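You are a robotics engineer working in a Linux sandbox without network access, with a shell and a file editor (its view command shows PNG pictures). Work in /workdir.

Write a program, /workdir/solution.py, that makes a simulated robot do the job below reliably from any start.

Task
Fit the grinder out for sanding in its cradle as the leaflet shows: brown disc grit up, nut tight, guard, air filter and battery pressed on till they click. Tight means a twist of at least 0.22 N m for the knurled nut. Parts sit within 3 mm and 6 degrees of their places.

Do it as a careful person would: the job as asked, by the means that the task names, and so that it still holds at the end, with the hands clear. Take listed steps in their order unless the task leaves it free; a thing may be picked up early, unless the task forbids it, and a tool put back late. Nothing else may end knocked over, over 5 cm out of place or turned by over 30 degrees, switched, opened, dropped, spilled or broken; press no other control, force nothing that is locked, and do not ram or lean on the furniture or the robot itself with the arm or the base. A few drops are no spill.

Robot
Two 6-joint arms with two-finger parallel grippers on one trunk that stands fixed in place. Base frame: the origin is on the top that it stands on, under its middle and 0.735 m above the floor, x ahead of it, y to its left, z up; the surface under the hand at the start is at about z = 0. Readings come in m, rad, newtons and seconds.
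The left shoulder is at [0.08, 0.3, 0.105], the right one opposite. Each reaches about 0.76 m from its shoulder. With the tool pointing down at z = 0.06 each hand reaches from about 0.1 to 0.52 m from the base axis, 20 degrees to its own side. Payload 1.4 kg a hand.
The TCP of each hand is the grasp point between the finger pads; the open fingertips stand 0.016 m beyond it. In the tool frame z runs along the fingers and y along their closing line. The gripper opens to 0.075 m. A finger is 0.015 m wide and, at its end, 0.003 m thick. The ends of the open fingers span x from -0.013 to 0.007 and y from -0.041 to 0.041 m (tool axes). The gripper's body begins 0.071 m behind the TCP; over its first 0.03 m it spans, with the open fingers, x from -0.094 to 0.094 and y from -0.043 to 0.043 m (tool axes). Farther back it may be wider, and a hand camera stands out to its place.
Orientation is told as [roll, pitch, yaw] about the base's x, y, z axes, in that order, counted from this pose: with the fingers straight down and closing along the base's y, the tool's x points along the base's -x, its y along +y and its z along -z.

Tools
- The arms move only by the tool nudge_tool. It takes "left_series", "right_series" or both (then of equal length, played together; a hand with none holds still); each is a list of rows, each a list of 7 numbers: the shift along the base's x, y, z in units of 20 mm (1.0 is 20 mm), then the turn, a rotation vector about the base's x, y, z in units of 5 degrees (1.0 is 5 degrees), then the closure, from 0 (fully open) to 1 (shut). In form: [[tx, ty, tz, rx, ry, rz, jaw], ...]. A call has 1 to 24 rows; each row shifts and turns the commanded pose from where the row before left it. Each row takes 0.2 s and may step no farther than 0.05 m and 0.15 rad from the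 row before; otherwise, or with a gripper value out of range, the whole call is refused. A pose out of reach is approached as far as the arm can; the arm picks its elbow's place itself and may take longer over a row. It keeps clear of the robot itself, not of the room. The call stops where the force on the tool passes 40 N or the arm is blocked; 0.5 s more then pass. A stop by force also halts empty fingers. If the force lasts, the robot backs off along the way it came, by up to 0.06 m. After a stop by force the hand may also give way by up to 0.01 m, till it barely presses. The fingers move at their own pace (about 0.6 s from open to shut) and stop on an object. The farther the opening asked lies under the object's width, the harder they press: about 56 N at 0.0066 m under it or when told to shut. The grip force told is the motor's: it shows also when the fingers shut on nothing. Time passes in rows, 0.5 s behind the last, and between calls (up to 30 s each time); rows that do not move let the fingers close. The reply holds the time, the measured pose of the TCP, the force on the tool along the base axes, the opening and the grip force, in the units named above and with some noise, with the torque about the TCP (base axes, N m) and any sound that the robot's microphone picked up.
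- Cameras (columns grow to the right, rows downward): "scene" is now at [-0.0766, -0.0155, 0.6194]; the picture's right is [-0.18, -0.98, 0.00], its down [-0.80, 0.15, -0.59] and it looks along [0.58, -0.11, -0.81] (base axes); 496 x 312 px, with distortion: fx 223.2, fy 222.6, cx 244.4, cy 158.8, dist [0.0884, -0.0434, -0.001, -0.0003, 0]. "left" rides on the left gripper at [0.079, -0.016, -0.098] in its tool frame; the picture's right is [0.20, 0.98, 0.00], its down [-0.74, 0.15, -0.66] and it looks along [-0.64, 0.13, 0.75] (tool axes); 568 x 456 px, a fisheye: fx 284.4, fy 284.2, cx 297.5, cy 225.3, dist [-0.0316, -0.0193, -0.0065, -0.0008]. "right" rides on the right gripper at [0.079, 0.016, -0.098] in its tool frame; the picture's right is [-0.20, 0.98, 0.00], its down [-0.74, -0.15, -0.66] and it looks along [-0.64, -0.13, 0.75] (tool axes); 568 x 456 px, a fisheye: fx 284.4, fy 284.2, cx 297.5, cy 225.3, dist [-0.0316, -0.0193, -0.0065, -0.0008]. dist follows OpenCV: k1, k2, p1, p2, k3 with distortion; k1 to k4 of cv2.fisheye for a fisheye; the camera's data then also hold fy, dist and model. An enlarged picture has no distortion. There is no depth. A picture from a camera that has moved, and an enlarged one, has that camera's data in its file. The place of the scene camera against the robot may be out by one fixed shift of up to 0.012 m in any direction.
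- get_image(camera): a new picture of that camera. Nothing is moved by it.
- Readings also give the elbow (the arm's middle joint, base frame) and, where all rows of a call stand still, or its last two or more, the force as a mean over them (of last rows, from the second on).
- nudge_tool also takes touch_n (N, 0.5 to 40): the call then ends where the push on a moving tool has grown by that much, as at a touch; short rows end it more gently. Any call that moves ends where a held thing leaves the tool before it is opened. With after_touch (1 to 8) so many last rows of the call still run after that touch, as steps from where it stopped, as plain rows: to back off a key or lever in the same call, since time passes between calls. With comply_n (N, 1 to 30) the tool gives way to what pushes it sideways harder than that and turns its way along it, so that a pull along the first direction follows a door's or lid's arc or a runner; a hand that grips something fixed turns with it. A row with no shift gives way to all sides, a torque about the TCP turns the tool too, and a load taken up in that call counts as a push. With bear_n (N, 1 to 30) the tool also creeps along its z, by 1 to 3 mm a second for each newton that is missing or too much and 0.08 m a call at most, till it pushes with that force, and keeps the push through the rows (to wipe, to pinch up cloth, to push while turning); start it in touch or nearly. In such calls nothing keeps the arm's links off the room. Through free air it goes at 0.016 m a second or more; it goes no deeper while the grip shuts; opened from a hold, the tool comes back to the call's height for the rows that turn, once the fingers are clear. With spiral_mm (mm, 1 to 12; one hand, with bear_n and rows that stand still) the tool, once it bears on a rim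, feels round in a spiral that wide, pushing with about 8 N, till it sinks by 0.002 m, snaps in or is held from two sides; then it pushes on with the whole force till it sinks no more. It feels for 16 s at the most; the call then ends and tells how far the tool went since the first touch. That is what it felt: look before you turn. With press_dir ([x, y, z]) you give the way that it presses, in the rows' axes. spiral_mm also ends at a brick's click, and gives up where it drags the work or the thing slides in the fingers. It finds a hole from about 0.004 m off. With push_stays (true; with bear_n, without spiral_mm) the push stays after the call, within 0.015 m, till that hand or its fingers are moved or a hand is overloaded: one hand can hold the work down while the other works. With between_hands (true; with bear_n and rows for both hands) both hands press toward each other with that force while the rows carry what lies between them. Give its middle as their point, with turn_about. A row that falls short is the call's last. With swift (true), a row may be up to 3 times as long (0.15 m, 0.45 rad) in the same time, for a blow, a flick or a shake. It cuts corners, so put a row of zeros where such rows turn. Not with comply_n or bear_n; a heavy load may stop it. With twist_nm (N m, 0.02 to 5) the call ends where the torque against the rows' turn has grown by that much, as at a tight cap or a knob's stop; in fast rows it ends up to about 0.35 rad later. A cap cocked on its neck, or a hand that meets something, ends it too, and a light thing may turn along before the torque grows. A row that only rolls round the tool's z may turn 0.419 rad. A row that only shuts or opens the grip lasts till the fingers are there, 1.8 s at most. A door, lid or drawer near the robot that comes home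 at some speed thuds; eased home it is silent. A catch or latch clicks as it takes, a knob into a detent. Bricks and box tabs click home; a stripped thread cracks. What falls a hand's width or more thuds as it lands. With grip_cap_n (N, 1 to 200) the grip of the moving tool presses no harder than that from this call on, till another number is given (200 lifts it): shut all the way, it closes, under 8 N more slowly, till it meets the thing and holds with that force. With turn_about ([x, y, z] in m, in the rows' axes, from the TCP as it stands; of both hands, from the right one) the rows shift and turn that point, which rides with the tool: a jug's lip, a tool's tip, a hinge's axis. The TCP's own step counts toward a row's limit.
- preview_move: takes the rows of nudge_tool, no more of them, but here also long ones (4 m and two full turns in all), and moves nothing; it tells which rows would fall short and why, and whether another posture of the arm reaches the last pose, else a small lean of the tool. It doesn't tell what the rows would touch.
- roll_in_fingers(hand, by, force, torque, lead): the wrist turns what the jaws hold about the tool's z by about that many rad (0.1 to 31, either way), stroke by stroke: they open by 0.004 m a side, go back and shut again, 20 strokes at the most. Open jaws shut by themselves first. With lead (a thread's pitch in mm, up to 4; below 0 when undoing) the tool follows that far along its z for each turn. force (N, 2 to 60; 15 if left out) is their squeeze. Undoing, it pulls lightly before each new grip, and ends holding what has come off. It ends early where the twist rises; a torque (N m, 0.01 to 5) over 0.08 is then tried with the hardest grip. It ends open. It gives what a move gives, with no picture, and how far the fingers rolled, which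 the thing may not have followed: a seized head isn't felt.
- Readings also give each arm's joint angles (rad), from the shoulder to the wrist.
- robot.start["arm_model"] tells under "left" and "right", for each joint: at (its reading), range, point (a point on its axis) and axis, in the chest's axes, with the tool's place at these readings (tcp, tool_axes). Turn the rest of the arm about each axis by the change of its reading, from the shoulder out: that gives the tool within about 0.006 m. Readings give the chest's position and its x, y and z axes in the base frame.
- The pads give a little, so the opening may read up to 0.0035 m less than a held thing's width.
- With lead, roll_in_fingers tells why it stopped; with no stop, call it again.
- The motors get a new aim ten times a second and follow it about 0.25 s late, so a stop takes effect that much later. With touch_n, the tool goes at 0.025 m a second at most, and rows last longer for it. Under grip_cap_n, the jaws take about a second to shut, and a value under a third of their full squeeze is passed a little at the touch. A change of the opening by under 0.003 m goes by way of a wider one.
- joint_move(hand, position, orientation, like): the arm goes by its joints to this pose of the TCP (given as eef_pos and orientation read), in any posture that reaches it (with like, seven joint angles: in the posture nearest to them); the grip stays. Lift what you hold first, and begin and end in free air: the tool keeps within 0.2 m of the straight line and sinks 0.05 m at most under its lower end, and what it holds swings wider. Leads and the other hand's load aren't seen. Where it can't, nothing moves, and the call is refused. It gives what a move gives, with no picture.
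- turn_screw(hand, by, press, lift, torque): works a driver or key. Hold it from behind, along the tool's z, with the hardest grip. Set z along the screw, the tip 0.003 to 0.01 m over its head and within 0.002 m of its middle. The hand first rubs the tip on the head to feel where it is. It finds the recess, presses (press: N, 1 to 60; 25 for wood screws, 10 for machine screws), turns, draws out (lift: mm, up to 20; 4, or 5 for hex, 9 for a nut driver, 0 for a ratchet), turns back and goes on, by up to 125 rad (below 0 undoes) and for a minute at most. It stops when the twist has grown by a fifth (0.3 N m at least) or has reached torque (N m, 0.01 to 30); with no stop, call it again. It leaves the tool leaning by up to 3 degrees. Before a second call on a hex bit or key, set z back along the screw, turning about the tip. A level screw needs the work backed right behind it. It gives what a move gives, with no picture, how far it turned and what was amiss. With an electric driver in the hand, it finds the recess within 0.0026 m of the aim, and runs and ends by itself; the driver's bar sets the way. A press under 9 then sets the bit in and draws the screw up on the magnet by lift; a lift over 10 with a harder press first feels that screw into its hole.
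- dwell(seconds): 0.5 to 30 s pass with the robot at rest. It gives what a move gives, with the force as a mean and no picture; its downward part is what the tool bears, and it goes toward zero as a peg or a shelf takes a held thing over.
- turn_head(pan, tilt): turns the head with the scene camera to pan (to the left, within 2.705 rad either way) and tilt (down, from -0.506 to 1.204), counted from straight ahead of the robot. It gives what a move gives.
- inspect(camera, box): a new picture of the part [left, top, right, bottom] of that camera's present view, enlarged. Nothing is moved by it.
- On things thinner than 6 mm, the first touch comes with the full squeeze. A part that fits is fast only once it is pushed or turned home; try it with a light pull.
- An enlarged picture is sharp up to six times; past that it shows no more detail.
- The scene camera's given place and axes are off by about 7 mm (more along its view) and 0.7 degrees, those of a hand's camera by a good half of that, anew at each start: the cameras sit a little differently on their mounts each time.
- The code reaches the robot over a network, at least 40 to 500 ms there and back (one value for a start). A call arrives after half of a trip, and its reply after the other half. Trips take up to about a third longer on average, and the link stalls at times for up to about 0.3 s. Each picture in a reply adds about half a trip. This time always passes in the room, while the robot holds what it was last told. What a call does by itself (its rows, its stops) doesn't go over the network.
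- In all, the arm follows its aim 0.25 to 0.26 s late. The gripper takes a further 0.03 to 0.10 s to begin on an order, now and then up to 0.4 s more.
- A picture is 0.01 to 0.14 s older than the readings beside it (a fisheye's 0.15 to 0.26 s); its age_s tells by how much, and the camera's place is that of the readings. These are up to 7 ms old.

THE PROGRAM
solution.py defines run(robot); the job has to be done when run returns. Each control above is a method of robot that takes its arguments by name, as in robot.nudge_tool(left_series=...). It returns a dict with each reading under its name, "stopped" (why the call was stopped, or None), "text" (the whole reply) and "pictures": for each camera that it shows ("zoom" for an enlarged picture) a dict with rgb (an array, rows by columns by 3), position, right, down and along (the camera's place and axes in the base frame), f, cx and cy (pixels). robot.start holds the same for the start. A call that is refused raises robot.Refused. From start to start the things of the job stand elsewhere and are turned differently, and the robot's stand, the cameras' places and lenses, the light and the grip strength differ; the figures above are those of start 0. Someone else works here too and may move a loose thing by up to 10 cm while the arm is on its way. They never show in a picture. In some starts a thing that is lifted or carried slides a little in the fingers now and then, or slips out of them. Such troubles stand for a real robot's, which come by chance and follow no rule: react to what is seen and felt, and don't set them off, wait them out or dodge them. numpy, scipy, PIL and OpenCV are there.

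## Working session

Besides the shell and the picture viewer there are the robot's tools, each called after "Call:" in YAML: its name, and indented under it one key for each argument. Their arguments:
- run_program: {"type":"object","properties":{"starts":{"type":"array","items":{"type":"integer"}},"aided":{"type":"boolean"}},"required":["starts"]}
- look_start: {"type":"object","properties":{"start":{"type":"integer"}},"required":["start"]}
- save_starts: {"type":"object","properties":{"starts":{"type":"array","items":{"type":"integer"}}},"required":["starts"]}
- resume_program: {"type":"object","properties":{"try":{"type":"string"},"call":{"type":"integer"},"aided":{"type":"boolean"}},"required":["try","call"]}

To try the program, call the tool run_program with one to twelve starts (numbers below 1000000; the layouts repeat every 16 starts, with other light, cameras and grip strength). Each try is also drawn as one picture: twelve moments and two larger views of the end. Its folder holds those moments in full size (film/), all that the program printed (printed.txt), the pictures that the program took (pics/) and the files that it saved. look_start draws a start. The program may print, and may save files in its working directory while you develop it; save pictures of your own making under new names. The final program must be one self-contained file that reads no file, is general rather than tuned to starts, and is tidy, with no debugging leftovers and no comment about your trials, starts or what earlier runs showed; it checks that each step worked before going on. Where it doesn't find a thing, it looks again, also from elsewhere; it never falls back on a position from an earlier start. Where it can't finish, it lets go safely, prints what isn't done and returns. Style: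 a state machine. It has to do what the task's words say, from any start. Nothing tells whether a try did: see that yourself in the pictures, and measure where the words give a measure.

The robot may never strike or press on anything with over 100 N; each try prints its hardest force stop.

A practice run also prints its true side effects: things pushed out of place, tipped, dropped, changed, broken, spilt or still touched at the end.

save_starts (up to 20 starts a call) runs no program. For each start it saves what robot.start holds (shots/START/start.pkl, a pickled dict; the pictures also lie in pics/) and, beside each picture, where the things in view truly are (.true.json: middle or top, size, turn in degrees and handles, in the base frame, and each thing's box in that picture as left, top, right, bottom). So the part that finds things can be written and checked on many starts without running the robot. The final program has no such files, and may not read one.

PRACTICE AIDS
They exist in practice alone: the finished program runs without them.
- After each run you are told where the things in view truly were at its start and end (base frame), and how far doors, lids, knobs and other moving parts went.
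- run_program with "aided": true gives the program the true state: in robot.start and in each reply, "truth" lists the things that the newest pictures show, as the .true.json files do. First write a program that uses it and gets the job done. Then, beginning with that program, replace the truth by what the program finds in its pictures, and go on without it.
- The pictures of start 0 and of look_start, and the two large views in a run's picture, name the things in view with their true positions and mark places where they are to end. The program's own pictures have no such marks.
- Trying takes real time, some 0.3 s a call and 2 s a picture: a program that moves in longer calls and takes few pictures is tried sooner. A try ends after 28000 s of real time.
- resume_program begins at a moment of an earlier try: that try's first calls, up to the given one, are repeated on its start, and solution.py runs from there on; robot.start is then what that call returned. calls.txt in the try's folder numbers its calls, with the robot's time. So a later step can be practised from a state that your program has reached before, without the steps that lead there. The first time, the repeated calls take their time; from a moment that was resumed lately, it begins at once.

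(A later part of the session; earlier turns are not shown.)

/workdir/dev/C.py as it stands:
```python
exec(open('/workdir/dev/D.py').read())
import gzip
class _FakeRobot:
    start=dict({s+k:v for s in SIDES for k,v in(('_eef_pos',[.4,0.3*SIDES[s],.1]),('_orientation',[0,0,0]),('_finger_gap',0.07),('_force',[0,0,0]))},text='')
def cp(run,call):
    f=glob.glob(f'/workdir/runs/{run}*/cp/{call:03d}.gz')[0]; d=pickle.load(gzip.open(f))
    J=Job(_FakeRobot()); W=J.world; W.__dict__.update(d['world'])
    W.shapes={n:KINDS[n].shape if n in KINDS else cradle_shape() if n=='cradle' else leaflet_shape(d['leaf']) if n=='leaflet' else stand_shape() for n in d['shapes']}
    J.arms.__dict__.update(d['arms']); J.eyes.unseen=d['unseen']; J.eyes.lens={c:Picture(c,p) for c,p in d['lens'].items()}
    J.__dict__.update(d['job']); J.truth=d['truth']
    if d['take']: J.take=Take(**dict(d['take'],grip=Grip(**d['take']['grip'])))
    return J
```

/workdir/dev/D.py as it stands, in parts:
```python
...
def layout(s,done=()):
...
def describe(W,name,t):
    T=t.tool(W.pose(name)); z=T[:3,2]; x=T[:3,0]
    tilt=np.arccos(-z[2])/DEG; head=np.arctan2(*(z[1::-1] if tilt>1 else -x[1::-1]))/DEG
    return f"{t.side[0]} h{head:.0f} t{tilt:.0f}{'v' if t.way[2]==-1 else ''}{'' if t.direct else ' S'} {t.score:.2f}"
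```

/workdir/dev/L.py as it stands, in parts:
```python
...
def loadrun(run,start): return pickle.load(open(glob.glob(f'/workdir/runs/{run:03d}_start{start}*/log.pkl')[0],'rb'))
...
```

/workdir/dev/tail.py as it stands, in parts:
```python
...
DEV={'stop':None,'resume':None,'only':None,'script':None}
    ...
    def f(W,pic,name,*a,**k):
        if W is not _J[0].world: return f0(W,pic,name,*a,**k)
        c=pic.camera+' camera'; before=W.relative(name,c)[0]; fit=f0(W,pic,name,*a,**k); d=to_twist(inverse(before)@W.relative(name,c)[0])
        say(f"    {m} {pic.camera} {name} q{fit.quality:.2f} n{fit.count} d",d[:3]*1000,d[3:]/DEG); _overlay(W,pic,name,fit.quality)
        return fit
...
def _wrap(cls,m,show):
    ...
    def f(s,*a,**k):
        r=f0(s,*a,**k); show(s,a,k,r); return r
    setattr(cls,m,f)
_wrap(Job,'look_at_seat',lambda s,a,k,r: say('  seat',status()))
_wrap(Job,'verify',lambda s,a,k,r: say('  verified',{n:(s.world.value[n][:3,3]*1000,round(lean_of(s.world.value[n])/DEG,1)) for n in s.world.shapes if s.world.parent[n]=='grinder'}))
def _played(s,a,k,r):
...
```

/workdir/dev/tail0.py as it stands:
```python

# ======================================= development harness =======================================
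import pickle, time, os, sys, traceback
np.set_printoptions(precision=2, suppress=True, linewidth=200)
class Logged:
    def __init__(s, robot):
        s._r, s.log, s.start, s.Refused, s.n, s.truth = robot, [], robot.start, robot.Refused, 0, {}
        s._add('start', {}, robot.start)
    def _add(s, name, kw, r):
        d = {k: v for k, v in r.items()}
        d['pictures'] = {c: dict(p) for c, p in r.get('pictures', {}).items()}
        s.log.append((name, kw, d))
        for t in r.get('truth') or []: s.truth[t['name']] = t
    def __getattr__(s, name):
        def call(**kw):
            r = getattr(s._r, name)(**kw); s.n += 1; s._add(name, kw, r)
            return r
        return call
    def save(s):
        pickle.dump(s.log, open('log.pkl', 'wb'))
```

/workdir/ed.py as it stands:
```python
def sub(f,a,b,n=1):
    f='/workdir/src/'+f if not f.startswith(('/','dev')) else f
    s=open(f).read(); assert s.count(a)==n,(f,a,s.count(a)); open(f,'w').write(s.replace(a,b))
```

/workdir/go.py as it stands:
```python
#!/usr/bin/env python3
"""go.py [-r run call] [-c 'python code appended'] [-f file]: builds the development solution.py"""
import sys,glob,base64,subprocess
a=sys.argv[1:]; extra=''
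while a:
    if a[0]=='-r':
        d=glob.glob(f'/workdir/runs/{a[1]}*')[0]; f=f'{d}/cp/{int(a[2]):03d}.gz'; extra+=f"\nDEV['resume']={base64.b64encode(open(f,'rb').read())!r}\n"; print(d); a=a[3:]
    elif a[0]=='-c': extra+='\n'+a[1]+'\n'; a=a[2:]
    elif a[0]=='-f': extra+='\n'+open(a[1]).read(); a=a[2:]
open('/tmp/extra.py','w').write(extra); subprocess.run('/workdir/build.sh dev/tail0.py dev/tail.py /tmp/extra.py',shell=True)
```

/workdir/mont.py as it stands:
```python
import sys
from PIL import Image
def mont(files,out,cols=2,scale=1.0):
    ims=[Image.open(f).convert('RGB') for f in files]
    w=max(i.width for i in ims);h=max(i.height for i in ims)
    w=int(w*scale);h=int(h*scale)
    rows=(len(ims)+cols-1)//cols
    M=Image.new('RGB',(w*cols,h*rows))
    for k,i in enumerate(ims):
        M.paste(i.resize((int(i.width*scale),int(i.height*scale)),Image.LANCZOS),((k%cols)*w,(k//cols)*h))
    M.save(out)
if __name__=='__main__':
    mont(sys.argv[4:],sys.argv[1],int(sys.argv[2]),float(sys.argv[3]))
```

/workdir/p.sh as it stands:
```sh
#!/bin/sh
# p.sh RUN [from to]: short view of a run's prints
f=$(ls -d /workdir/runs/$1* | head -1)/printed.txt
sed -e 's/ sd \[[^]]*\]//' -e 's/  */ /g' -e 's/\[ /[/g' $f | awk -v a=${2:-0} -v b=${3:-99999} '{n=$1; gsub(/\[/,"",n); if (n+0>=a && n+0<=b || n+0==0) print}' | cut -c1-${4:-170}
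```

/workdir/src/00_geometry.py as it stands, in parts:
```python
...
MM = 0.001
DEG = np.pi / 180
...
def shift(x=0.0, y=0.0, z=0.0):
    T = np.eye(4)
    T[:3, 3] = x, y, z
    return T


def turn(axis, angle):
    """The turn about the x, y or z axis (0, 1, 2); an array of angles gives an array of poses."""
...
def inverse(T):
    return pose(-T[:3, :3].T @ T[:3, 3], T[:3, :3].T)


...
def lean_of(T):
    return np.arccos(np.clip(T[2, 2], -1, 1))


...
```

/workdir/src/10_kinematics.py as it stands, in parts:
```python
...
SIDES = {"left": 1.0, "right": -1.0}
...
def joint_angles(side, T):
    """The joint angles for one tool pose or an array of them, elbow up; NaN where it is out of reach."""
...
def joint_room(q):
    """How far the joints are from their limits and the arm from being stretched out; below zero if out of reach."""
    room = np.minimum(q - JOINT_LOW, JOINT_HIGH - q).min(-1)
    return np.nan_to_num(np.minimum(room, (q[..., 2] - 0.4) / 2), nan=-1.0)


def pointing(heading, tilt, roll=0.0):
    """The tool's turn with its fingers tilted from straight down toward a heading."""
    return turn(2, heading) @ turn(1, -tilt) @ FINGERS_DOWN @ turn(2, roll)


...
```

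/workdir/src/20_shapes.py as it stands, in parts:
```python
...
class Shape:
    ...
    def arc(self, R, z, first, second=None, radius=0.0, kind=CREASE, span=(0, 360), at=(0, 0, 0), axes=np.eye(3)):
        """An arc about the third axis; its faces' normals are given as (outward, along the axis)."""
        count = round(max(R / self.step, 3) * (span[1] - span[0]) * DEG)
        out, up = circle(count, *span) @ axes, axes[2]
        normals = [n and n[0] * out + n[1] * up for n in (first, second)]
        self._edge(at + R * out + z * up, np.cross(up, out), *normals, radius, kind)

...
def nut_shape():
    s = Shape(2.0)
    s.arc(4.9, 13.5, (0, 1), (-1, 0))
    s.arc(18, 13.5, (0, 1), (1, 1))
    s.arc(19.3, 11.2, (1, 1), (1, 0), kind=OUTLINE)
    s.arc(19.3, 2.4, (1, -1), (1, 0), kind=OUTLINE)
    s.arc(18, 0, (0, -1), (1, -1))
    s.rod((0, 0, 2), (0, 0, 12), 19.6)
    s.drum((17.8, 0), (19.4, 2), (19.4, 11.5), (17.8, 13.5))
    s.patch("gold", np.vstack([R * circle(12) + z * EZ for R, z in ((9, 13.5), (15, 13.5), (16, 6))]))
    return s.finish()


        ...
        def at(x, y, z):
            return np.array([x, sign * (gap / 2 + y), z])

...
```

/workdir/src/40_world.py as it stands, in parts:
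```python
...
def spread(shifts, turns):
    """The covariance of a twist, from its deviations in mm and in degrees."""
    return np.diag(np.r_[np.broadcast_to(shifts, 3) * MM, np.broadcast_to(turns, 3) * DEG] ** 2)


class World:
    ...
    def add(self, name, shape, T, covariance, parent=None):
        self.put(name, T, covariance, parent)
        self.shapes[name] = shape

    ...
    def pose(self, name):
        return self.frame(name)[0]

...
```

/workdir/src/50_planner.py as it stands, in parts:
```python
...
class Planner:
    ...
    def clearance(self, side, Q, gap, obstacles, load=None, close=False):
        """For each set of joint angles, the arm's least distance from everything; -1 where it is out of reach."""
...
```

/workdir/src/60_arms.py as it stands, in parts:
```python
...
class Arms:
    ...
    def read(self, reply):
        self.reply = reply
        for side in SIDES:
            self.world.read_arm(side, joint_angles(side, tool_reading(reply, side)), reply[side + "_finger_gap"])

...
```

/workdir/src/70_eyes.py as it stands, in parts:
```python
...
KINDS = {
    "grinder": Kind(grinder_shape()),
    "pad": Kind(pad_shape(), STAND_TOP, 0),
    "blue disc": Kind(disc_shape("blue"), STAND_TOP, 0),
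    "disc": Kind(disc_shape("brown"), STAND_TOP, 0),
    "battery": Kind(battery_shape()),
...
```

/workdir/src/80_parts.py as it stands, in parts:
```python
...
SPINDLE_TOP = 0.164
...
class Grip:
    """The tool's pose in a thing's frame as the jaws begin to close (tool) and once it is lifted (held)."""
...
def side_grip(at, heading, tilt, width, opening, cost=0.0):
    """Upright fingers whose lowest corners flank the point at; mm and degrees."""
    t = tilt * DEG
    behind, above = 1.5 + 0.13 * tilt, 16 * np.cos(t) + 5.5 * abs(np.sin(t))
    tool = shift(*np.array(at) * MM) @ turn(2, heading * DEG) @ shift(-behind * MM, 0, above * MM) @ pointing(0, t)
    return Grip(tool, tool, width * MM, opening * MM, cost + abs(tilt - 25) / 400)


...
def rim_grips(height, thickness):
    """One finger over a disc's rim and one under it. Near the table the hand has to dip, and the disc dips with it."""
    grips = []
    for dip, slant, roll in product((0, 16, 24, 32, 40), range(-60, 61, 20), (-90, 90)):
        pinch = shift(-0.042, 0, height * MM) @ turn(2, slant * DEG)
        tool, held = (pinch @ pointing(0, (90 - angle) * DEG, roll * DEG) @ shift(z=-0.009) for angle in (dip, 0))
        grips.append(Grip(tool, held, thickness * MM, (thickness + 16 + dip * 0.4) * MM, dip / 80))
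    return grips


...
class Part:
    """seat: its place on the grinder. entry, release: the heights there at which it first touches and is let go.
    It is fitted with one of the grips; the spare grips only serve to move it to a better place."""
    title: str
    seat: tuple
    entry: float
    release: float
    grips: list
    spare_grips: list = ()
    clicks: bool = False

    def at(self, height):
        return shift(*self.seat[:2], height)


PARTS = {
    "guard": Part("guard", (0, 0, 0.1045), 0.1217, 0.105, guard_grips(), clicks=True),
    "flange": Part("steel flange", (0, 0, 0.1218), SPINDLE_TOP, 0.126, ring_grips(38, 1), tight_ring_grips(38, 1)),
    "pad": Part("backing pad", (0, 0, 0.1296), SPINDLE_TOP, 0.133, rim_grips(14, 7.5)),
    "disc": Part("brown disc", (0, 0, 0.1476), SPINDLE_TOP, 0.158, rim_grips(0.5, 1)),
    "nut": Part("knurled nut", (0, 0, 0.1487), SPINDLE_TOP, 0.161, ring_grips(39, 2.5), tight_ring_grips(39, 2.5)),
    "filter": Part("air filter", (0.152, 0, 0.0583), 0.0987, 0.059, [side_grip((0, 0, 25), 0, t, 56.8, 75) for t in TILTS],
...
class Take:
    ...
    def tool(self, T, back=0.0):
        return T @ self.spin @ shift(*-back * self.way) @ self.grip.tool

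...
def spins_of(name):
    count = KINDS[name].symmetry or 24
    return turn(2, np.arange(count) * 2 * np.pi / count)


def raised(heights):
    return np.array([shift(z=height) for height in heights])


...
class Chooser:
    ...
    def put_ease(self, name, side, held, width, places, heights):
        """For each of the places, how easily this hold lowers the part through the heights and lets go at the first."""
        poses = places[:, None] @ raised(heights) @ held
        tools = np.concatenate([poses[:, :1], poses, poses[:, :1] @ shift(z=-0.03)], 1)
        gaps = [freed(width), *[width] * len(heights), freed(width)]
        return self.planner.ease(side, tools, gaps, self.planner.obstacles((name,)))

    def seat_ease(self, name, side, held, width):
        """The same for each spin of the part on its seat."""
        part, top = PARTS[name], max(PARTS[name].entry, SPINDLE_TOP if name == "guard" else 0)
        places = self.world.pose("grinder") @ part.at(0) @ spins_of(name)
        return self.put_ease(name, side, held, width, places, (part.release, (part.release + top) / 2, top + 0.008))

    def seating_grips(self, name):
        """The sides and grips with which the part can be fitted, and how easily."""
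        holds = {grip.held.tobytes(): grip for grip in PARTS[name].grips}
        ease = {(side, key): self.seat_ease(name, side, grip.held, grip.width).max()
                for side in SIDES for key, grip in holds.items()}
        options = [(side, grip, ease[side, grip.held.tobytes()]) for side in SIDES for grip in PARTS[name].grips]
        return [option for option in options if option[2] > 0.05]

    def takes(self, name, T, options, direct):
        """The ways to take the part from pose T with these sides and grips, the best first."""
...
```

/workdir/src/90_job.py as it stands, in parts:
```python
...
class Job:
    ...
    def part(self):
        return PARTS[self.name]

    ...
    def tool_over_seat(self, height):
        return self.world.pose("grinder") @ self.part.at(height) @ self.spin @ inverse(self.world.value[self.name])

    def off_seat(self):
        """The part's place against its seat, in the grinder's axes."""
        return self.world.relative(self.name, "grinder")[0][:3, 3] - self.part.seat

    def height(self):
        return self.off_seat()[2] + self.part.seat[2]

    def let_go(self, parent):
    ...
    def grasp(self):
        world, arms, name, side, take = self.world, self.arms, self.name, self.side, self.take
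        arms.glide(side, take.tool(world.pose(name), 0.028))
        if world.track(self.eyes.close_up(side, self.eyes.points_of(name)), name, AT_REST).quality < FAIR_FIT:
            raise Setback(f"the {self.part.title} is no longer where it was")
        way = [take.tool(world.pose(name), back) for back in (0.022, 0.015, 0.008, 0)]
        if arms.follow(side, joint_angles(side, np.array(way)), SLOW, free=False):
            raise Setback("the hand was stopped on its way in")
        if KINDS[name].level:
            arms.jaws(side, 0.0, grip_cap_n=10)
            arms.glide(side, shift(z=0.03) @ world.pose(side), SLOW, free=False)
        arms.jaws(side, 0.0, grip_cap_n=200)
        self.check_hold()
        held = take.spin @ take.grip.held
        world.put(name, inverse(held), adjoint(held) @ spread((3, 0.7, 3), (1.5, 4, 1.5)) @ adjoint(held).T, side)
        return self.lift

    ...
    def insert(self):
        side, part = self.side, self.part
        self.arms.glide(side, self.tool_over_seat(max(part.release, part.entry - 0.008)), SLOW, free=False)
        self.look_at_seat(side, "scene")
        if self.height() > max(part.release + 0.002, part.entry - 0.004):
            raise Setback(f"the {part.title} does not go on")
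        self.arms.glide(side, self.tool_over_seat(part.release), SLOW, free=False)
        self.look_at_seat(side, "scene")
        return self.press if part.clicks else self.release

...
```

```bash
cd /workdir; ./p.sh 016 0 118 | grep -v 'observe left\|grinder q'; python3 mont.py /tmp/a.png 4 0.6 $(ls runs/016_start2/ov/*.jpg | awk 'NR==2||NR==3||NR==4||NR==6||NR==8||NR==9||NR==12||NR==13||NR==14||NR==15||NR==16||NR==17||NR==18||NR==19||NR==22||NR==23')
```

```text
[73 83s] == f ['flange'] right off [0.52 0.41 3.75] lean 0.9 yaw 135.2 TRUE [360. 90. 130.] z126 tilt 0 yaw -113.0 gap 48.1 F [-4.5 -7.5 -6.1]
[76 90s] observe scene flange q0.77 n98 d [0.57 -0.58 3.15] [-1.09 0.01 0.02]
[76 90s] verified {'guard': (array([-0.34, 0.03, 104.89]), np.float64(0.5)), 'flange': (array([0.01, 0.76, 125. ]), np.float64(1.1))}
[76 90s] == find ['pad'] right TRUE [280. 240. 69.] z60 tilt 0 yaw -90.0 gap 48.1 F [3.1 0.4 3.1]
[76 90s] == approach ['pad'] right TRUE [280. 240. 69.] z60 tilt 0 yaw -90.0 gap 48.1 F [3.1 0.4 3.1]
[78 99s] track left pad q0.83 n125 d [0.07 -0.18 -0.22] [-0.03 -0.11 0.12]
[78 99s] == grasp ['pad'] left TRUE [280. 240. 69.] z60 tilt 0 yaw -90.0 gap 36.2 F [0.4 -0.2 3.2]
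[80 104s] track left pad q0.78 n125 d [-0.02 -0.51 -0.36] [0.07 -0.18 -0.14]
[84 117s] == lift ['pad'] left TRUE [284. 235. 97.] z60 tilt 26 yaw -87.0 gap 9.0 F [0. 0.7 -4.5]
[86 123s] track left pad q0.68 n115 d [2.55 -1.92 2.08] [-3.02 -0.07 1.84]
[86 123s] == carry ['pad'] left TRUE [282. 234. 151.] z113 tilt 26 yaw -88.0 gap 9.0 F [-0.3 1.3 -4.1]
[88 133s] track scene pad q0.81 n117 d [-0.12 1.11 -0.55] [0.38 0.24 -0.19]
[89 136s] track left pad q0.68 n116 d [0.04 -0.1 0.2 ] [-0.22 0.05 0.28]
[89 136s] seat off [-0.57 -5.35 58.21] lean 1.4 yaw 89.3 TRUE [354. 90. 198.] z188 tilt 1 yaw -87.0 gap 9.0 F [0.6 1.7 3. ]
[89 136s] == align ['pad'] left off [-0.57 -5.35 58.21] lean 1.4 yaw 89.3 TRUE [354. 90. 198.] z188 tilt 1 yaw -87.0 gap 9.0 F [0.6 1.7 3. ]
[91 144s] track left pad q0.73 n116 d [0.03 -0.06 0.05] [-0.11 0.01 0.15]
[92 147s] track scene pad q0.80 n117 d [-0.21 0.45 0.17] [0.14 0.1 0.06]
[92 147s] seat off [-0. 2.52 47.44] lean 0.4 yaw 90.7 TRUE [362. 90. 187.] z178 tilt 0 yaw -85.0 gap 9.0 F [0.3 0.8 2. ]
[95 157s] track left pad q0.68 n116 d [-0.07 -0.13 0. ] [-0.1 -0.02 -0.09]
[95 157s] seat off [-0.05 -0.73 38.89] lean 0.3 yaw 90.0 TRUE [359. 90. 179.] z169 tilt 0 yaw -86.0 gap 9.0 F [-1.3 1.4 3.2]
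[95 157s] == insert ['pad'] left off [-0.05 -0.73 38.89] lean 0.3 yaw 90.0 TRUE [359. 90. 179.] z169 tilt 0 yaw -86.0 gap 9.0 F [-1.3 1.4 3.2]
[97 164s] track left pad q0.70 n116 d [-0.02 -0.08 -0.01] [-0.06 -0.04 0.16]
[98 167s] track scene pad q0.80 n118 d [0.08 -0.06 0.25] [0.11 -0.11 -0.01]
[98 167s] seat off [-0.09 0.05 26.52] lean 0.6 yaw 90.2 TRUE [359. 90. 166.] z156 tilt 1 yaw -86.0 gap 9.0 F [0. 0.8 3.1]
[100 177s] track left pad q0.75 n98 d [-2.1 -0.17 0.6 ] [-0.54 -0.18 -1.82]
[101 180s] track scene pad q0.81 n89 d [2.24 -0.03 0.13] [-0.13 0. 3.46]
[101 180s] seat off [0.52 -0.58 5.02] lean 1.3 yaw 91.7 TRUE [359. 90. 144.] z134 tilt 1 yaw -86.0 gap 9.0 F [0.8 1.3 2.4]
[101 180s] == release ['pad'] left off [0.52 -0.58 5.02] lean 1.3 yaw 91.7 TRUE [359. 90. 144.] z134 tilt 1 yaw -86.0 gap 9.0 F [0.8 1.3 2.4]
[103 187s] == f ['pad'] left off [0.52 -0.58 5.02] lean 1.3 yaw 91.7 TRUE [360. 90. 143.] z134 tilt 0 yaw -86.0 gap 23.2 F [4.2 -0.3 -2.8]
[106 195s] observe scene pad q0.84 n99 d [0.24 -0.28 3.45] [-0.79 0.09 0.16]
[106 195s] verified {'pad': (array([0.28, 0.24, 133.04]), np.float64(0.8)), 'guard': (array([-0.33, 0.07, 104.85]), np.float64(0.5)), 'flange': (array([-0.1 , 0.74, 124.6
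[106 195s] == find ['disc'] left TRUE [420. 240. 61.] z60 tilt 0 yaw -90.0 gap 23.2 F [0.8 -0.7 -4.4]
[106 195s] == approach ['disc'] left TRUE [420. 240. 61.] z60 tilt 0 yaw -90.0 gap 23.2 F [0.8 -0.7 -4.4]
[109 206s] track left disc q0.80 n104 d [0.19 -0.02 -0.14] [-0.01 -0.08 -0.01]
[109 206s] == grasp ['disc'] left TRUE [420. 240. 61.] z60 tilt 0 yaw -90.0 gap 29.9 F [1.9 2.9 1.7]
[111 212s] track left disc q0.82 n100 d [0.1 0.13 -0.19] [0.1 0. 0.01]
[116 230s] == lift ['disc'] left TRUE [416. 240. 76.] z46 tilt 30 yaw -91.0 gap 0.2 F [0.9 -0.8 -5. ]
[118 237s] track left disc q0.85 n79 d [-0.18 -0.43 -0.08] [-0.2 0.11 -0.31]
[118 237s] == carry ['disc'] left TRUE [414. 240. 134.] z105 tilt 30 yaw -91.0 gap 0.2 F [-0.4 0.3 -5. ]
the brown disc does not go on
```

View /tmp/a.png

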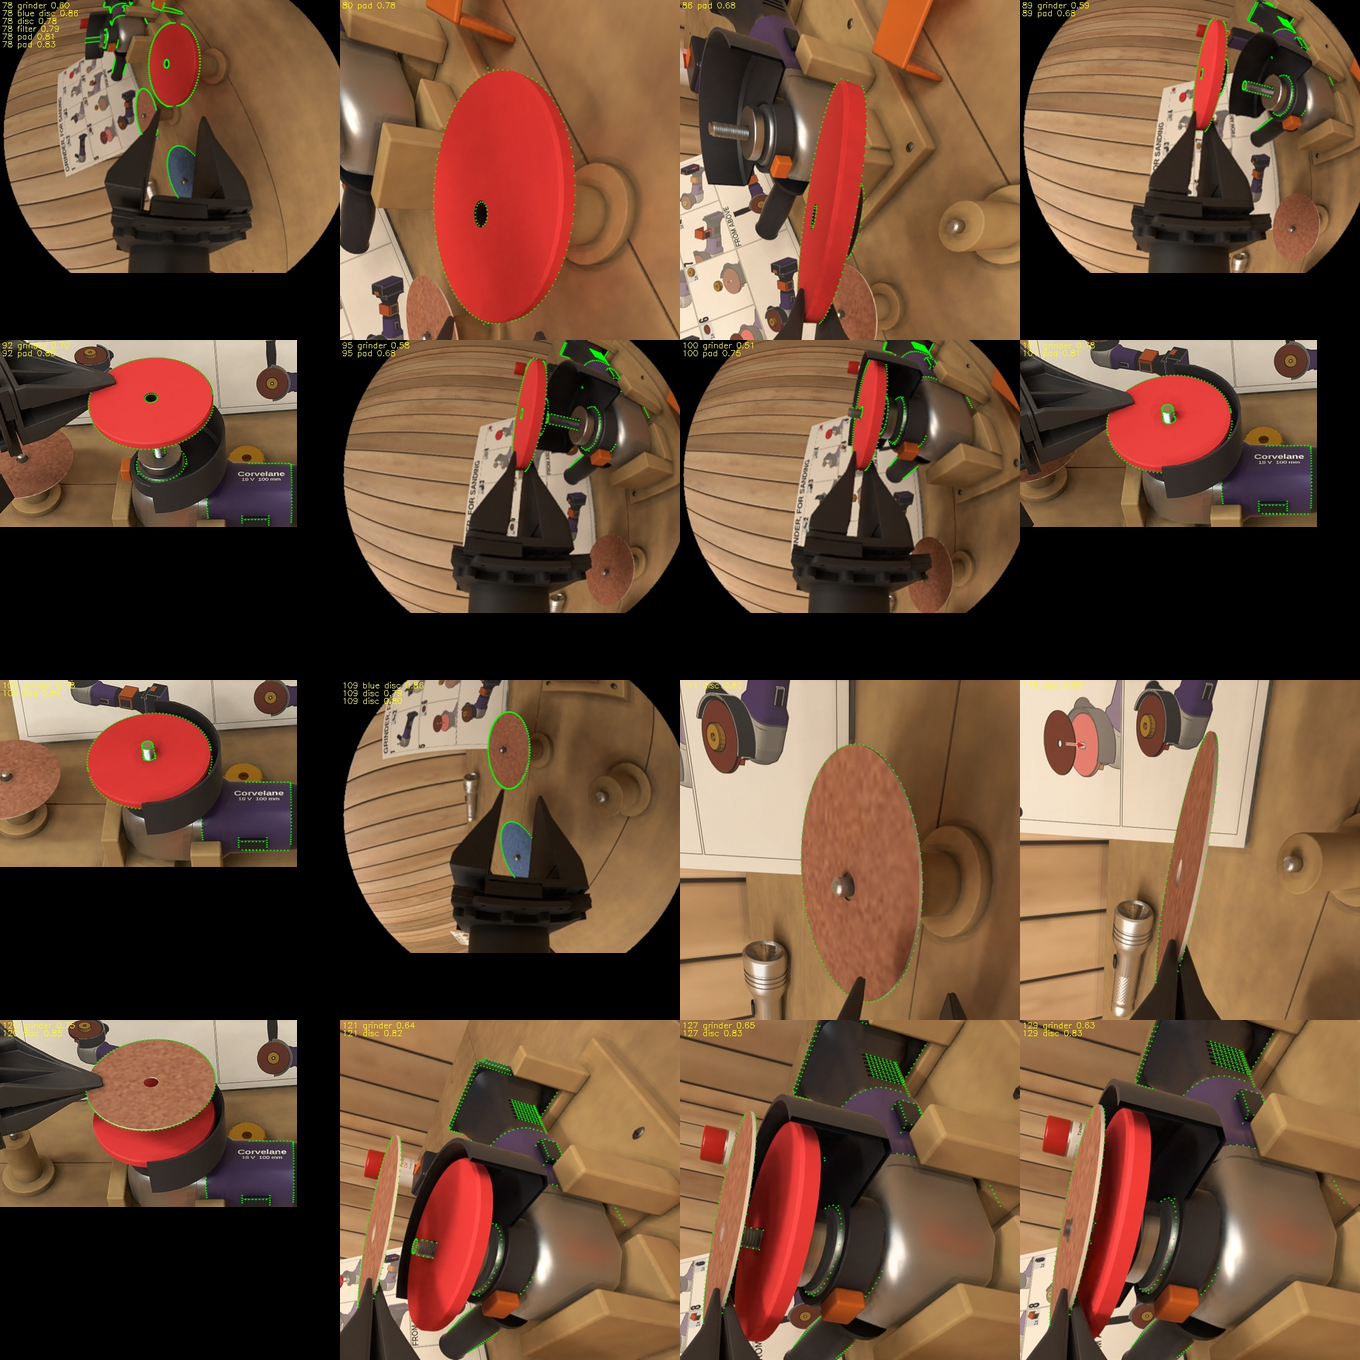

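```bash
cd /workdir; python3 - <<'EOF'
from ed import sub
sub('80_parts.py','(0, 0, 0.1218), SPINDLE_TOP, 0.126','(0, 0, 0.1255), SPINDLE_TOP, 0.128')
sub('80_parts.py','(0, 0, 0.1296), SPINDLE_TOP, 0.133','(0, 0, 0.1333), SPINDLE_TOP, 0.135')
sub('80_parts.py','(0, 0, 0.1476), SPINDLE_TOP, 0.158','(0, 0, 0.1513), SPINDLE_TOP, 0.159')
sub('80_parts.py','(0, 0, 0.1487), SPINDLE_TOP, 0.161','(0, 0, 0.1523), SPINDLE_TOP, 0.161')
sub('80_parts.py','(0, 0, 0.1045)','(0, 0, 0.1049)')
sub('90_job.py','max(part.release + 0.002, part.entry - 0.004)','max(part.release + 0.003, part.entry - 0.004)')
sub('dev/tail.py','''        r=f0(s,*a,**k); show(s,a,k,r); return r
''','''        r=f0(s,*a,**k); show(s,a,k,r); return r
    f.__name__=m
''')
sub('dev/tail.py',"{n:(s.world.value[n][:3,3]*1000,round(lean_of(s.world.value[n])/DEG,1)) for n in s.world.shapes if s.world.parent[n]=='grinder'}","*[f'{n} {s.world.value[n][:3,3]*1000} lean {lean_of(s.world.value[n])/DEG:.1f};' for n in s.world.shapes if s.world.parent[n]=='grinder']")
EOF
cat > /tmp/t.py <<'EOF'
exec(open('/workdir/dev/C.py').read())
for y in (0.09,-0.01,0.19,0.14,-0.11):
  for side in SIDES:
    o=[]
    for z in (0.166,0.155):
      for t in (0,5,10,15,20,30,40):
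        g=side_grip((0,0,0),0,t,39,50).tool; H=np.arange(-180,180,2)
        Q=joint_angles(side,shift(0.36,y,z)@turn(2,H*DEG)@g); ok=joint_room(Q)>0.04
        o.append(int(ok.sum()*2))
    print(y,side,o)
J=cp('016',109); W=J.world; t=J.take; print(describe(W,'disc',t),t.grip.opening)
tools=np.array([t.tool(W.pose('disc'),b) for b in (0,0.01,0.02,0.03,0.04,0.055)]); Q=joint_angles('left',tools)
print(J.planner.clearance('left',Q,t.grip.opening,[(W.shapes['blue disc'],W.pose('blue disc'))]),J.planner.clearance('left',Q,t.grip.opening,[]))
L=loadrun(16,2)
for k,(n,kw,d) in enumerate(L):
    for t in d.get('truth') or []:
        if t['name'].startswith('blue'): print(k+73,t['centre'],t['yaw'],t['tilt'],end='; ')
EOF
python3 /tmp/t.py
```

```text
0.09 left [0, 0, 52, 116, 132, 144, 148, 0, 0, 104, 136, 144, 152, 152]
0.09 right [0, 0, 0, 0, 0, 80, 116, 0, 0, 0, 0, 0, 94, 122]
-0.01 left [0, 0, 0, 0, 86, 126, 138, 0, 0, 0, 46, 102, 134, 142]
-0.01 right [0, 0, 0, 42, 102, 130, 140, 0, 0, 0, 82, 114, 138, 146]
0.19 left [0, 0, 118, 138, 146, 150, 150, 0, 118, 154, 158, 158, 158, 154]
0.19 right [0, 0, 0, 0, 0, 0, 0, 0, 0, 0, 0, 0, 0, 24]
0.14 left [0, 0, 102, 130, 142, 148, 150, 0, 0, 138, 150, 154, 156, 154]
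0.14 right [0, 0, 0, 0, 0, 0, 82, 0, 0, 0, 0, 0, 0, 90]
-0.11 left [0, 0, 0, 0, 0, 50, 106, 0, 0, 0, 0, 0, 66, 110]
-0.11 right [0, 0, 78, 122, 136, 146, 148, 0, 0, 122, 142, 150, 154, 154]
l h-10 t58 -0.33 0.0298
[0.0007 0.0056 0.0104 0.0165 0.0213 0.025 ] [0.025 0.025 0.025 0.025 0.025 0.025]
73 [0.36, 0.37, 0.061] -90.0 0; 74 [0.36, 0.37, 0.061] -90.0 0; 75 [0.36, 0.37, 0.061] -90.0 0; 76 [0.36, 0.37, 0.061] -90.0 0; 77 [0.36, 0.37, 0.061] -90.0 0; 78 [0.36, 0.37, 0.061] -90.0 0; 79 [0.36, 0.37, 0.061] -90.0 0; 80 [0.36, 0.37, 0.061] -90.0 0; 81 [0.36, 0.37, 0.061] -90.0 0; 82 [0.36, 0.37, 0.061] -90.0 0; 83 [0.36, 0.37, 0.061] -90.0 0; 84 [0.36, 0.37, 0.061] -90.0 0; 85 [0.36, 0.37, 0.061] -90.0 0; 86 [0.36, 0.37, 0.061] -90.0 0; 87 [0.36, 0.37, 0.061] -90.0 0; 88 [0.36, 0.37, 0.061] -90.0 0; 89 [0.36, 0.37, 0.061] -90.0 0; 90 [0.36, 0.37, 0.061] -90.0 0; 91 [0.36, 0.37, 0.061] -90.0 0; 92 [0.36, 0.37, 0.061] -90.0 0; 93 [0.36, 0.37, 0.061] -90.0 0; 94 [0.36, 0.37, 0.061] -90.0 0; 95 [0.36, 0.37, 0.061] -90.0 0; 96 [0.36, 0.37, 0.061] -90.0 0; 97 [0.36, 0.37, 0.061] -90.0 0; 98 [0.36, 0.37, 0.061] -90.0 0; 99 [0.36, 0.37, 0.061] -90.0 0; 100 [0.36, 0.37, 0.061] -90.0 0; 101 [0.36, 0.37, 0.061] -90.0 0; 102 [0.36, 0.37, 0.061] -90.0 0; 103 [0.36, 0.37, 0.061] -90.0 0; 104 [0.36, 0.37, 0.061] -90.0 0; 105 [0.36, 0.37, 0.061] -90.0 0; 106 [0.36, 0.37, 0.061] -90.0 0; 107 [0.36, 0.37, 0.061] -90.0 0; 108 [0.36, 0.37, 0.061] -90.0 0; 109 [0.36, 0.37, 0.061] -90.0 0; 110 [0.36, 0.37, 0.061] -90.0 0; 111 [0.36, 0.37, 0.061] -90.0 0; 112 [0.36, 0.371, 0.062] -86.0 4; 113 [0.359, 0.371, 0.063] -83.0 8; 114 [0.359, 0.371, 0.061] -83.0 0; 115 [0.359, 0.371, 0.061] -83.0 0; 116 [0.359, 0.371, 0.061] -83.0 0; 117 [0.359, 0.371, 0.061] -83.0 0; 118 [0.359, 0.371, 0.061] -83.0 0; 119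 [0.359, 0.371, 0.061] -83.0 0; 120 [0.359, 0.371, 0.061] -83.0 0; 121 [0.359, 0.371, 0.061] -83.0 0; 122 [0.359, 0.371, 0.061] -83.0 0; 123 [0.359, 0.371, 0.061] -83.0 0; 124 [0.359, 0.371, 0.061] -83.0 0; 125 [0.359, 0.371, 0.061] -83.0 0; 126 [0.359, 0.371, 0.061] -83.0 0; 127 [0.359, 0.371, 0.061] -83.0 0; 128 [0.359, 0.371, 0.061] -83.0 0; 129 [0.359, 0.371, 0.061] -83.0 0; 130 [0.359, 0.371, 0.061] -83.0 0; 
```

```bash
cd /workdir; cat > /tmp/t.py <<'EOF'
exec(open('/workdir/dev/C.py').read())
def rim(height, thickness):
    grips = []
    for dip, slant, roll in product((0, 16, 24, 32, 40,48,56), range(-75, 76, 15), (-90, 90)):
        pinch = shift(-0.042, 0, height * MM) @ turn(2, slant * DEG)
        tool, held = (pinch @ pointing(0, (90 - angle) * DEG, roll * DEG) @ shift(z=-0.009) for angle in (dip, 0))
        g=Grip(tool, held, thickness * MM, (thickness + 16 + dip * 0.4) * MM, 0); g.tag=(dip,slant,roll); grips.append(g)
    return grips
for s in (18,16,26,30):
  W=layout(s); C=Chooser(W,Planner(W)); print(s,W.pose('grinder')[1,3])
  for n in ('guard','flange','pad','disc'):
    if n in('pad','disc'):
        PARTS[n].grips=rim(*((14,7.5) if n=='pad' else (0.5,1))); t0=time.time()
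        opts=C.seating_grips(n); se={(sd,id(g)):e for sd,g,e in opts}
        ts=C.takes(n,W.pose(n),opts,True); best={}
        for t in ts: best.setdefault(t.grip.tag[0],t)
        print(' ',n,[(describe(W,n,t),t.grip.tag,round(se[t.side,id(t.grip)],2).item()) for d,t in sorted(best.items())],round(time.time()-t0))
    W.add(n,KINDS[n].shape,PARTS[n].at(PARTS[n].seat[2]),spread(1,1),'grinder')
EOF
python3 /tmp/t.py
```

```text
18 0.09
  pad [('l h-60 t66 0.39', (24, 75, -90), 0.97), ('l h-60 t58 1.00', (32, 45, -90), 0.89), ('l h-30 t50 1.07', (40, 45, -90), 0.89), ('l h-30 t42 0.88', (48, 45, -90), 0.89), ('l h-0 t34 0.56', (56, 60, -90), 0.93)] 3
  disc [('l h-15 t58 0.11', (32, 0, -90), 0.07), ('l h-15 t50 0.15', (40, 15, 90), 0.07), ('l h-15 t42 0.17', (48, -15, -90), 0.07), ('l h-30 t34 0.14', (56, -15, -90), 0.07)] 1
16 -0.009999999999999995
  pad [('l h-45 t66 0.40', (24, 75, -90), 1.0), ('l h-60 t58 1.20', (32, -15, -90), 1.0), ('l h-75 t50 1.14', (40, 45, -90), 1.0), ('l h-30 t42 0.89', (48, -15, -90), 1.0), ('l h-45 t34 0.57', (56, 45, -90), 1.0)] 3
  disc [('l h-45 t58 0.11', (32, -15, 90), 0.07), ('l h-75 t50 0.18', (40, 30, -90), 0.07), ('l h-75 t42 0.17', (48, 15, -90), 0.07), ('l h-45 t34 0.14', (56, 15, -90), 0.07)] 1
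26 0.19
  pad [('l h-30 t74 0.43', (16, 75, -90), 0.83), ('l h-30 t66 0.60', (24, 75, -90), 0.83), ('l h-30 t58 0.79', (32, 60, -90), 0.69), ('l h-0 t50 0.83', (40, 60, -90), 0.69), ('l h-30 t42 0.80', (48, 60, -90), 0.69), ('l h-0 t34 0.54', (56, 60, -90), 0.69)] 2
  disc [('l h0 t50 0.15', (40, 15, -90), 0.07), ('l h-0 t42 0.17', (48, 30, -90), 0.07), ('l h-45 t34 0.14', (56, 30, -90), 0.07)] 1
30 -0.11699999999999999
  pad [('l h-75 t74 0.28', (16, -75, -90), 1.0), ('r h60 t66 0.79', (24, 60, -90), 0.84), ('l h-75 t58 1.20', (32, -30, -90), 1.0), ('l h-60 t50 1.14', (40, 0, 90), 1.0), ('l h-45 t42 0.89', (48, -15, -90), 1.0), ('l h15 t34 0.57', (56, 45, 90), 1.0)] 3
  disc [('l h-90 t74 0.13', (16, 30, -90), 0.07), ('l h-90 t66 0.13', (24, 30, -90), 0.07), ('l h-90 t58 0.13', (32, 30, -90), 0.07), ('l h-90 t50 0.15', (40, 0, -90), 0.07), ('l h-30 t42 0.14', (48, -15, -90), 0.07), ('l h-30 t34 0.12', (56, -15, -90), 0.07)] 2
```

```bash
cd /workdir; python3 - <<'EOF'
from ed import sub
sub('80_parts.py','product((0, 16, 24, 32, 40), range(-60, 61, 20), (-90, 90))','product((0, 16, 24, 32, 40, 48), range(-60, 61, 15), (-90, 90))')
sub('80_parts.py','''    clicks: bool = False
''','''    clicks: bool = False
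    lean: float = 0.0
''')
sub('80_parts.py','SPINDLE_TOP, 0.159, rim_grips(0.5, 1))','SPINDLE_TOP, 0.158, rim_grips(0.5, 1), lean=7 * DEG)')
sub('80_parts.py','''part.at(0) @ spins_of(name)
''','''part.at(0) @ spins_of(name) @ turn(1, part.lean)
''')
sub('80_parts.py','''        poses = places[:, None] @ raised(heights) @ held
''','''        poses = raised(heights) @ places[:, None] @ held
''')
sub('90_job.py','''        return self.world.pose("grinder") @ self.part.at(height) @ self.spin @ inverse(self.world.value[self.name])''','''        place = self.world.pose("grinder") @ self.part.at(height) @ self.spin @ turn(1, self.part.lean)
        return place @ inverse(self.world.value[self.name])''')
sub('90_job.py','held = take.spin @ take.grip.held','held = take.grip.held')
sub('90_job.py','''        self.off_seat()
''','')
sub('20_shapes.py','''    s.arc(4.9, 13.5, (0, 1), (-1, 0))
''','''    s.arc(5.9, 13.5, (0, 1), (-1, 1))
''')
EOF
./go.py -r 016 106 -c "DEV['stop']=lambda J,s: J.name=='nut' and s=='insert'"
```

```text
/workdir/runs/016_start2
```

Call:
resume_program:
  try: "016_start2"
  call: 106
  aided: true

```text
start 2: the program ran to its end; ended at 382 s after 51 calls; force stops 0; side effects: ag nut is still touched; picture: runs/017_start2/film.png
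truly, at the start (base frame, m): steel flange middle [0.266, -0.083, 0.004], turned -161.0 degrees; red backing pad middle [0.28, 0.24, 0.069], turned -90.0 degrees; brown sanding disc middle [0.42, 0.24, 0.061], turned -90.0 degrees; black guard middle [0.259, -0.251, 0.027], turned -76.0 degrees; knurled nut middle [0.465, 0.019, 0.007], turned 35.0 degrees; orange air filter middle [0.257, 0.081, 0.022], turned 110.0 degrees; battery pack middle [0.512, -0.233, 0.05], turned 68.0 degrees; blue sanding disc middle [0.36, 0.37, 0.061], turned -90.0 degrees; cordless grinder middle [0.411, -0.006, 0.096], turned -90.0 degrees; torch middle [0.67, 0.44, 0.022], turned -102.0 degrees; lid middle [0.67, -0.47, 0.153], turned -80.0 degrees; penetrating oil can middle [0.67, -0.47, 0.081], turned -80.0 degrees; leaflet middle [0.636, 0.059, 0.133], turned -85.0 degrees
truly, at the end (base frame, m): red backing pad middle [0.359, 0.089, 0.143], turned -86.0 degrees; brown sanding disc middle [0.36, 0.09, 0.153], turned -149.0 degrees; black guard middle [0.36, 0.078, 0.132], turned -90.0 degrees; knurled nut middle [0.36, 0.09, 0.17], turned 7.0 degrees; orange air filter middle [0.257, 0.081, 0.022], turned 110.0 degrees; battery pack middle [0.512, -0.233, 0.05], turned 68.0 degrees; cordless grinder middle [0.411, -0.007, 0.096], turned -90.0 degrees; leaflet middle [0.636, 0.059, 0.133], turned -85.0 degrees; blue sanding disc middle [0.36, 0.37, 0.061], turned -90.0 degrees
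 F [-2.  -3.  -8.3]
[138  236s] == approach ['nut'] left  TRUE [465.  19.   7.] z0 tilt 0 yaw 35.0 gap 14.3 F [-2.  -3.  -8.3]
[141  254s]     observe right grinder q0.70 n127 d [ 1.01 -1.   -1.91] [-0.28  0.02  0.31]
[141  254s]     observe right nut q0.61 n123 d [-0.46  1.53  0.77] [ 0.07 -0.2  -0.73]
[141  255s]     track right nut q0.62 n124 d [ 0.04  0.27 -0.1 ] [-0.    0.01 -0.72]
[141  255s] == grasp ['nut'] right  TRUE [465.  19.   7.] z0 tilt 0 yaw 35.0 gap 55.2 F [-8.3 -5.6 -2.4]
[143  262s]     track right nut q0.71 n119 d [-0.3   0.44  0.26] [ 0.09  0.07 -0.28]
[145  267s] == lift ['nut'] right  TRUE [465.  19.   7.] z0 tilt 0 yaw 35.0 gap 38.9 F [4.9 2.2 4. ]
[147  273s]     track right nut q0.65 n115 d [ 0.95  0.36 -4.06] [ 0.46 -0.47  0.08]
[147  273s] == carry ['nut'] right  TRUE [461.  16.  56.] z48 tilt 2 yaw 35.0 gap 38.9 F [-6.9 -3.8 -4. ]
[149  282s]     track scene grinder q0.79 n107 d [-0.02  0.05 -0.02] [ 0.01 -0.    0.02]
[149  283s]     track scene nut q0.74 n61 d [-0.97 -0.51 -1.12] [-0.19  0.22 -0.09]
[150  286s]     track right grinder q0.68 n40 d [ 0.16  0.42 -0.14] [ 0.08 -0.06  0.08]
[150  286s]     track right nut q0.64 n115 d [-0.13 -0.02 -0.12] [ 0.07  0.23 -0.02]
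[150  286s]   seat  off [ 1.73  1.04 33.49] sd [0.33 0.21 0.29] lean 0.7 yaw 150.2 TRUE [360.  88. 193.] z186 tilt 1 yaw 7.0 gap 38.9 F [4.4 3.6 3. ]
[150  286s] == align ['nut'] right  off [ 1.73  1.04 33.49] sd [0.33 0.21 0.29] lean 0.7 yaw 150.2 TRUE [360.  88. 193.] z186 tilt 1 yaw 7.0 gap 38.9 F [4.4 3.6 3. ]
[152  294s]     track right grinder q0.68 n39 d [-0.87  0.03  0.29] [-1.1  -0.06  0.05]
[152  294s]     track right nut q0.65 n115 d [-0.12 -0.   -0.02] [ 0.03  0.09 -0.02]
[153  297s]     track scene grinder q0.78 n88 d [ 0.91 -0.44 -0.06] [ 0.53  0.03 -0.34]
[153  297s]     track scene nut q0.78 n58 d [ 0.21  0.19 -0.17] [-0.13 -0.1   0.07]
[153  297s]   seat  off [ 0.32 -0.41 25.9 ] sd [0.39 0.25 0.32] lean 0.8 yaw 149.6 TRUE [359.  90. 185.] z178 tilt 1 yaw 7.0 gap 38.9 F [6.8 7.5 4.6]
[157  310s]     track right grinder q0.00 n0 d [0. 0. 0.] [0. 0. 0.]
[157  311s]     track right nut q0.62 n116 d [-0.06  0.    0.03] [ 0.05 -0.   -0.01]
[157  311s]   seat  off [-0.5   0.38 11.61] sd [0.94 1.37 1.08] lean 0.3 yaw 149.7 TRUE [360.  90. 170.] z164 tilt 0 yaw 7.0 gap 38.9 F [7.  7.9 4.8]
[157  311s] == insert ['nut'] right  off [-0.5   0.38 11.61] sd [0.94 1.37 1.08] lean 0.3 yaw 149.7 TRUE [360.  90. 170.] z164 tilt 0 yaw 7.0 gap 38.9 F [7.  7.9 4.8]
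```

```bash
cd /workdir; ./p.sh 017 106 138 | grep -v 'observe left\|grinder q'; python3 mont.py /tmp/a.png 4 0.6 $(ls runs/017_start2/ov/*.jpg | tail -12)
```

```text
[106 110s] == approach ['disc'] left TRUE [420. 240. 61.] z60 tilt 0 yaw -90.0 gap 23.2 F [0.4 -0.6 -3.7]
[109 123s] track left disc q0.79 n101 d [0.07 -0.01 -0.06] [0.01 -0.02 -0.01]
[109 123s] == grasp ['disc'] left TRUE [420. 240. 61.] z60 tilt 0 yaw -90.0 gap 33.2 F [3. 0.8 2.8]
[111 130s] track left disc q0.81 n98 d [0.17 1.51 -0.1 ] [0.07 -0.03 0.24]
[116 147s] == lift ['disc'] left TRUE [417. 240. 73.] z41 tilt 36 yaw -88.0 gap 0.5 F [1.1 -1.5 -2.9]
[118 153s] track left disc q0.86 n65 d [-0.68 7.87 -0.09] [-0.27 0.1 5.17]
[118 153s] == carry ['disc'] left TRUE [415. 237. 128.] z96 tilt 36 yaw -89.0 gap 0.5 F [1.1 -0.9 -4.2]
[120 160s] track scene disc q0.86 n95 d [3.62 -0.43 0.77] [0.47 -0.26 0.14]
[121 163s] track left disc q0.81 n68 d [0.02 -0.1 0.01] [-0.04 -0.02 -0.07]
[121 163s] seat off [5.93 -0.35 38.07] lean 7.2 yaw 28.8 TRUE [360. 84. 190.] z183 tilt 7 yaw -150.0 gap 0.5 F [0.4 -1.3 2.9]
[121 164s] == align ['disc'] left off [5.93 -0.35 38.07] lean 7.2 yaw 28.8 TRUE [360. 84. 190.] z183 tilt 7 yaw -150.0 gap 0.5 F [0.4 -1.3 2.9]
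[123 174s] track left disc q0.78 n68 d [-0.01 -0.02 -0.03] [-0.01 -0.02 -0.02]
[124 177s] track scene disc q0.85 n95 d [-0.09 0.16 0.12] [0.1 -0.04 0.17]
[124 177s] seat off [1.38 -1.2 25.73] lean 6.7 yaw 29.8 TRUE [359. 89. 177.] z170 tilt 7 yaw -150.0 gap 0.5 F [0.2 -0.7 3.8]
[126 186s] track left disc q0.81 n68 d [0. -0.13 -0.02] [-0.01 -0. -0.11]
[126 186s] seat off [0.26 -0.78 16.59] lean 7.0 yaw 29.9 TRUE [359. 90. 168.] z162 tilt 7 yaw -149.0 gap 0.5 F [0.2 -2.2 3.7]
[126 186s] == insert ['disc'] left off [0.26 -0.78 16.59] lean 7.0 yaw 29.9 TRUE [359. 90. 168.] z162 tilt 7 yaw -149.0 gap 0.5 F [0.2 -2.2 3.7]
[128 196s] track left disc q0.82 n64 d [0. -0.13 0.06] [0. -0.07 -0.11]
[129 200s] track scene disc q0.85 n95 d [-0.25 0.32 0.14] [0.06 -0.13 0.27]
[129 200s] seat off [-0.25 1.16 6.79] lean 6.7 yaw 30.0 TRUE [361. 90. 159.] z152 tilt 7 yaw -149.0 gap 0.5 F [0.1 0.1 4. ]
[131 209s] track left disc q0.81 n64 d [-0.03 -0.23 0.1 ] [0.01 -0.1 -0.19]
[132 212s] track scene disc q0.84 n95 d [-0.22 0.53 0.18] [0.1 -0.13 0.44]
[132 212s] seat off [-0.7 0.25 6.47] lean 6.9 yaw 30.5 TRUE [360. 91. 159.] z151 tilt 7 yaw -149.0 gap 0.5 F [0.2 -1.1 -3.7]
[132 212s] == release ['disc'] left off [-0.7 0.25 6.47] lean 6.9 yaw 30.5 TRUE [360. 91. 159.] z151 tilt 7 yaw -149.0 gap 0.5 F [0.2 -1.1 -3.7]
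[135 227s] == verify ['disc'] left off [-0.7 0.25 6.47] lean 6.9 yaw 30.5 TRUE [360. 91. 153.] z152 tilt 0 yaw -149.0 gap 14.3 F [2. -3.7 -4.2]
[138 236s] observe scene disc q0.83 n104 d [-0.97 -0.01 1.45] [-1.1 -0.62 0. ]
[138 236s] verified pad [0.27 0.33 132.86] lean 0.8; disc [-0.83 -0.47 152.73] lean 1.3; guard [-0.34 0.07 104.82] lean 0.5; flange [-0.09 0.76 124.55] lean 0.9;
[138 236s] == find ['nut'] left TRUE [465. 19. 7.] z0 tilt 0 yaw 35.0 gap 14.3 F [-2. -3. -8.3]
[138 236s] == approach ['nut'] left TRUE [465. 19. 7.] z0 tilt 0 yaw 35.0 gap 14.3 F [-2. -3. -8.3]
```

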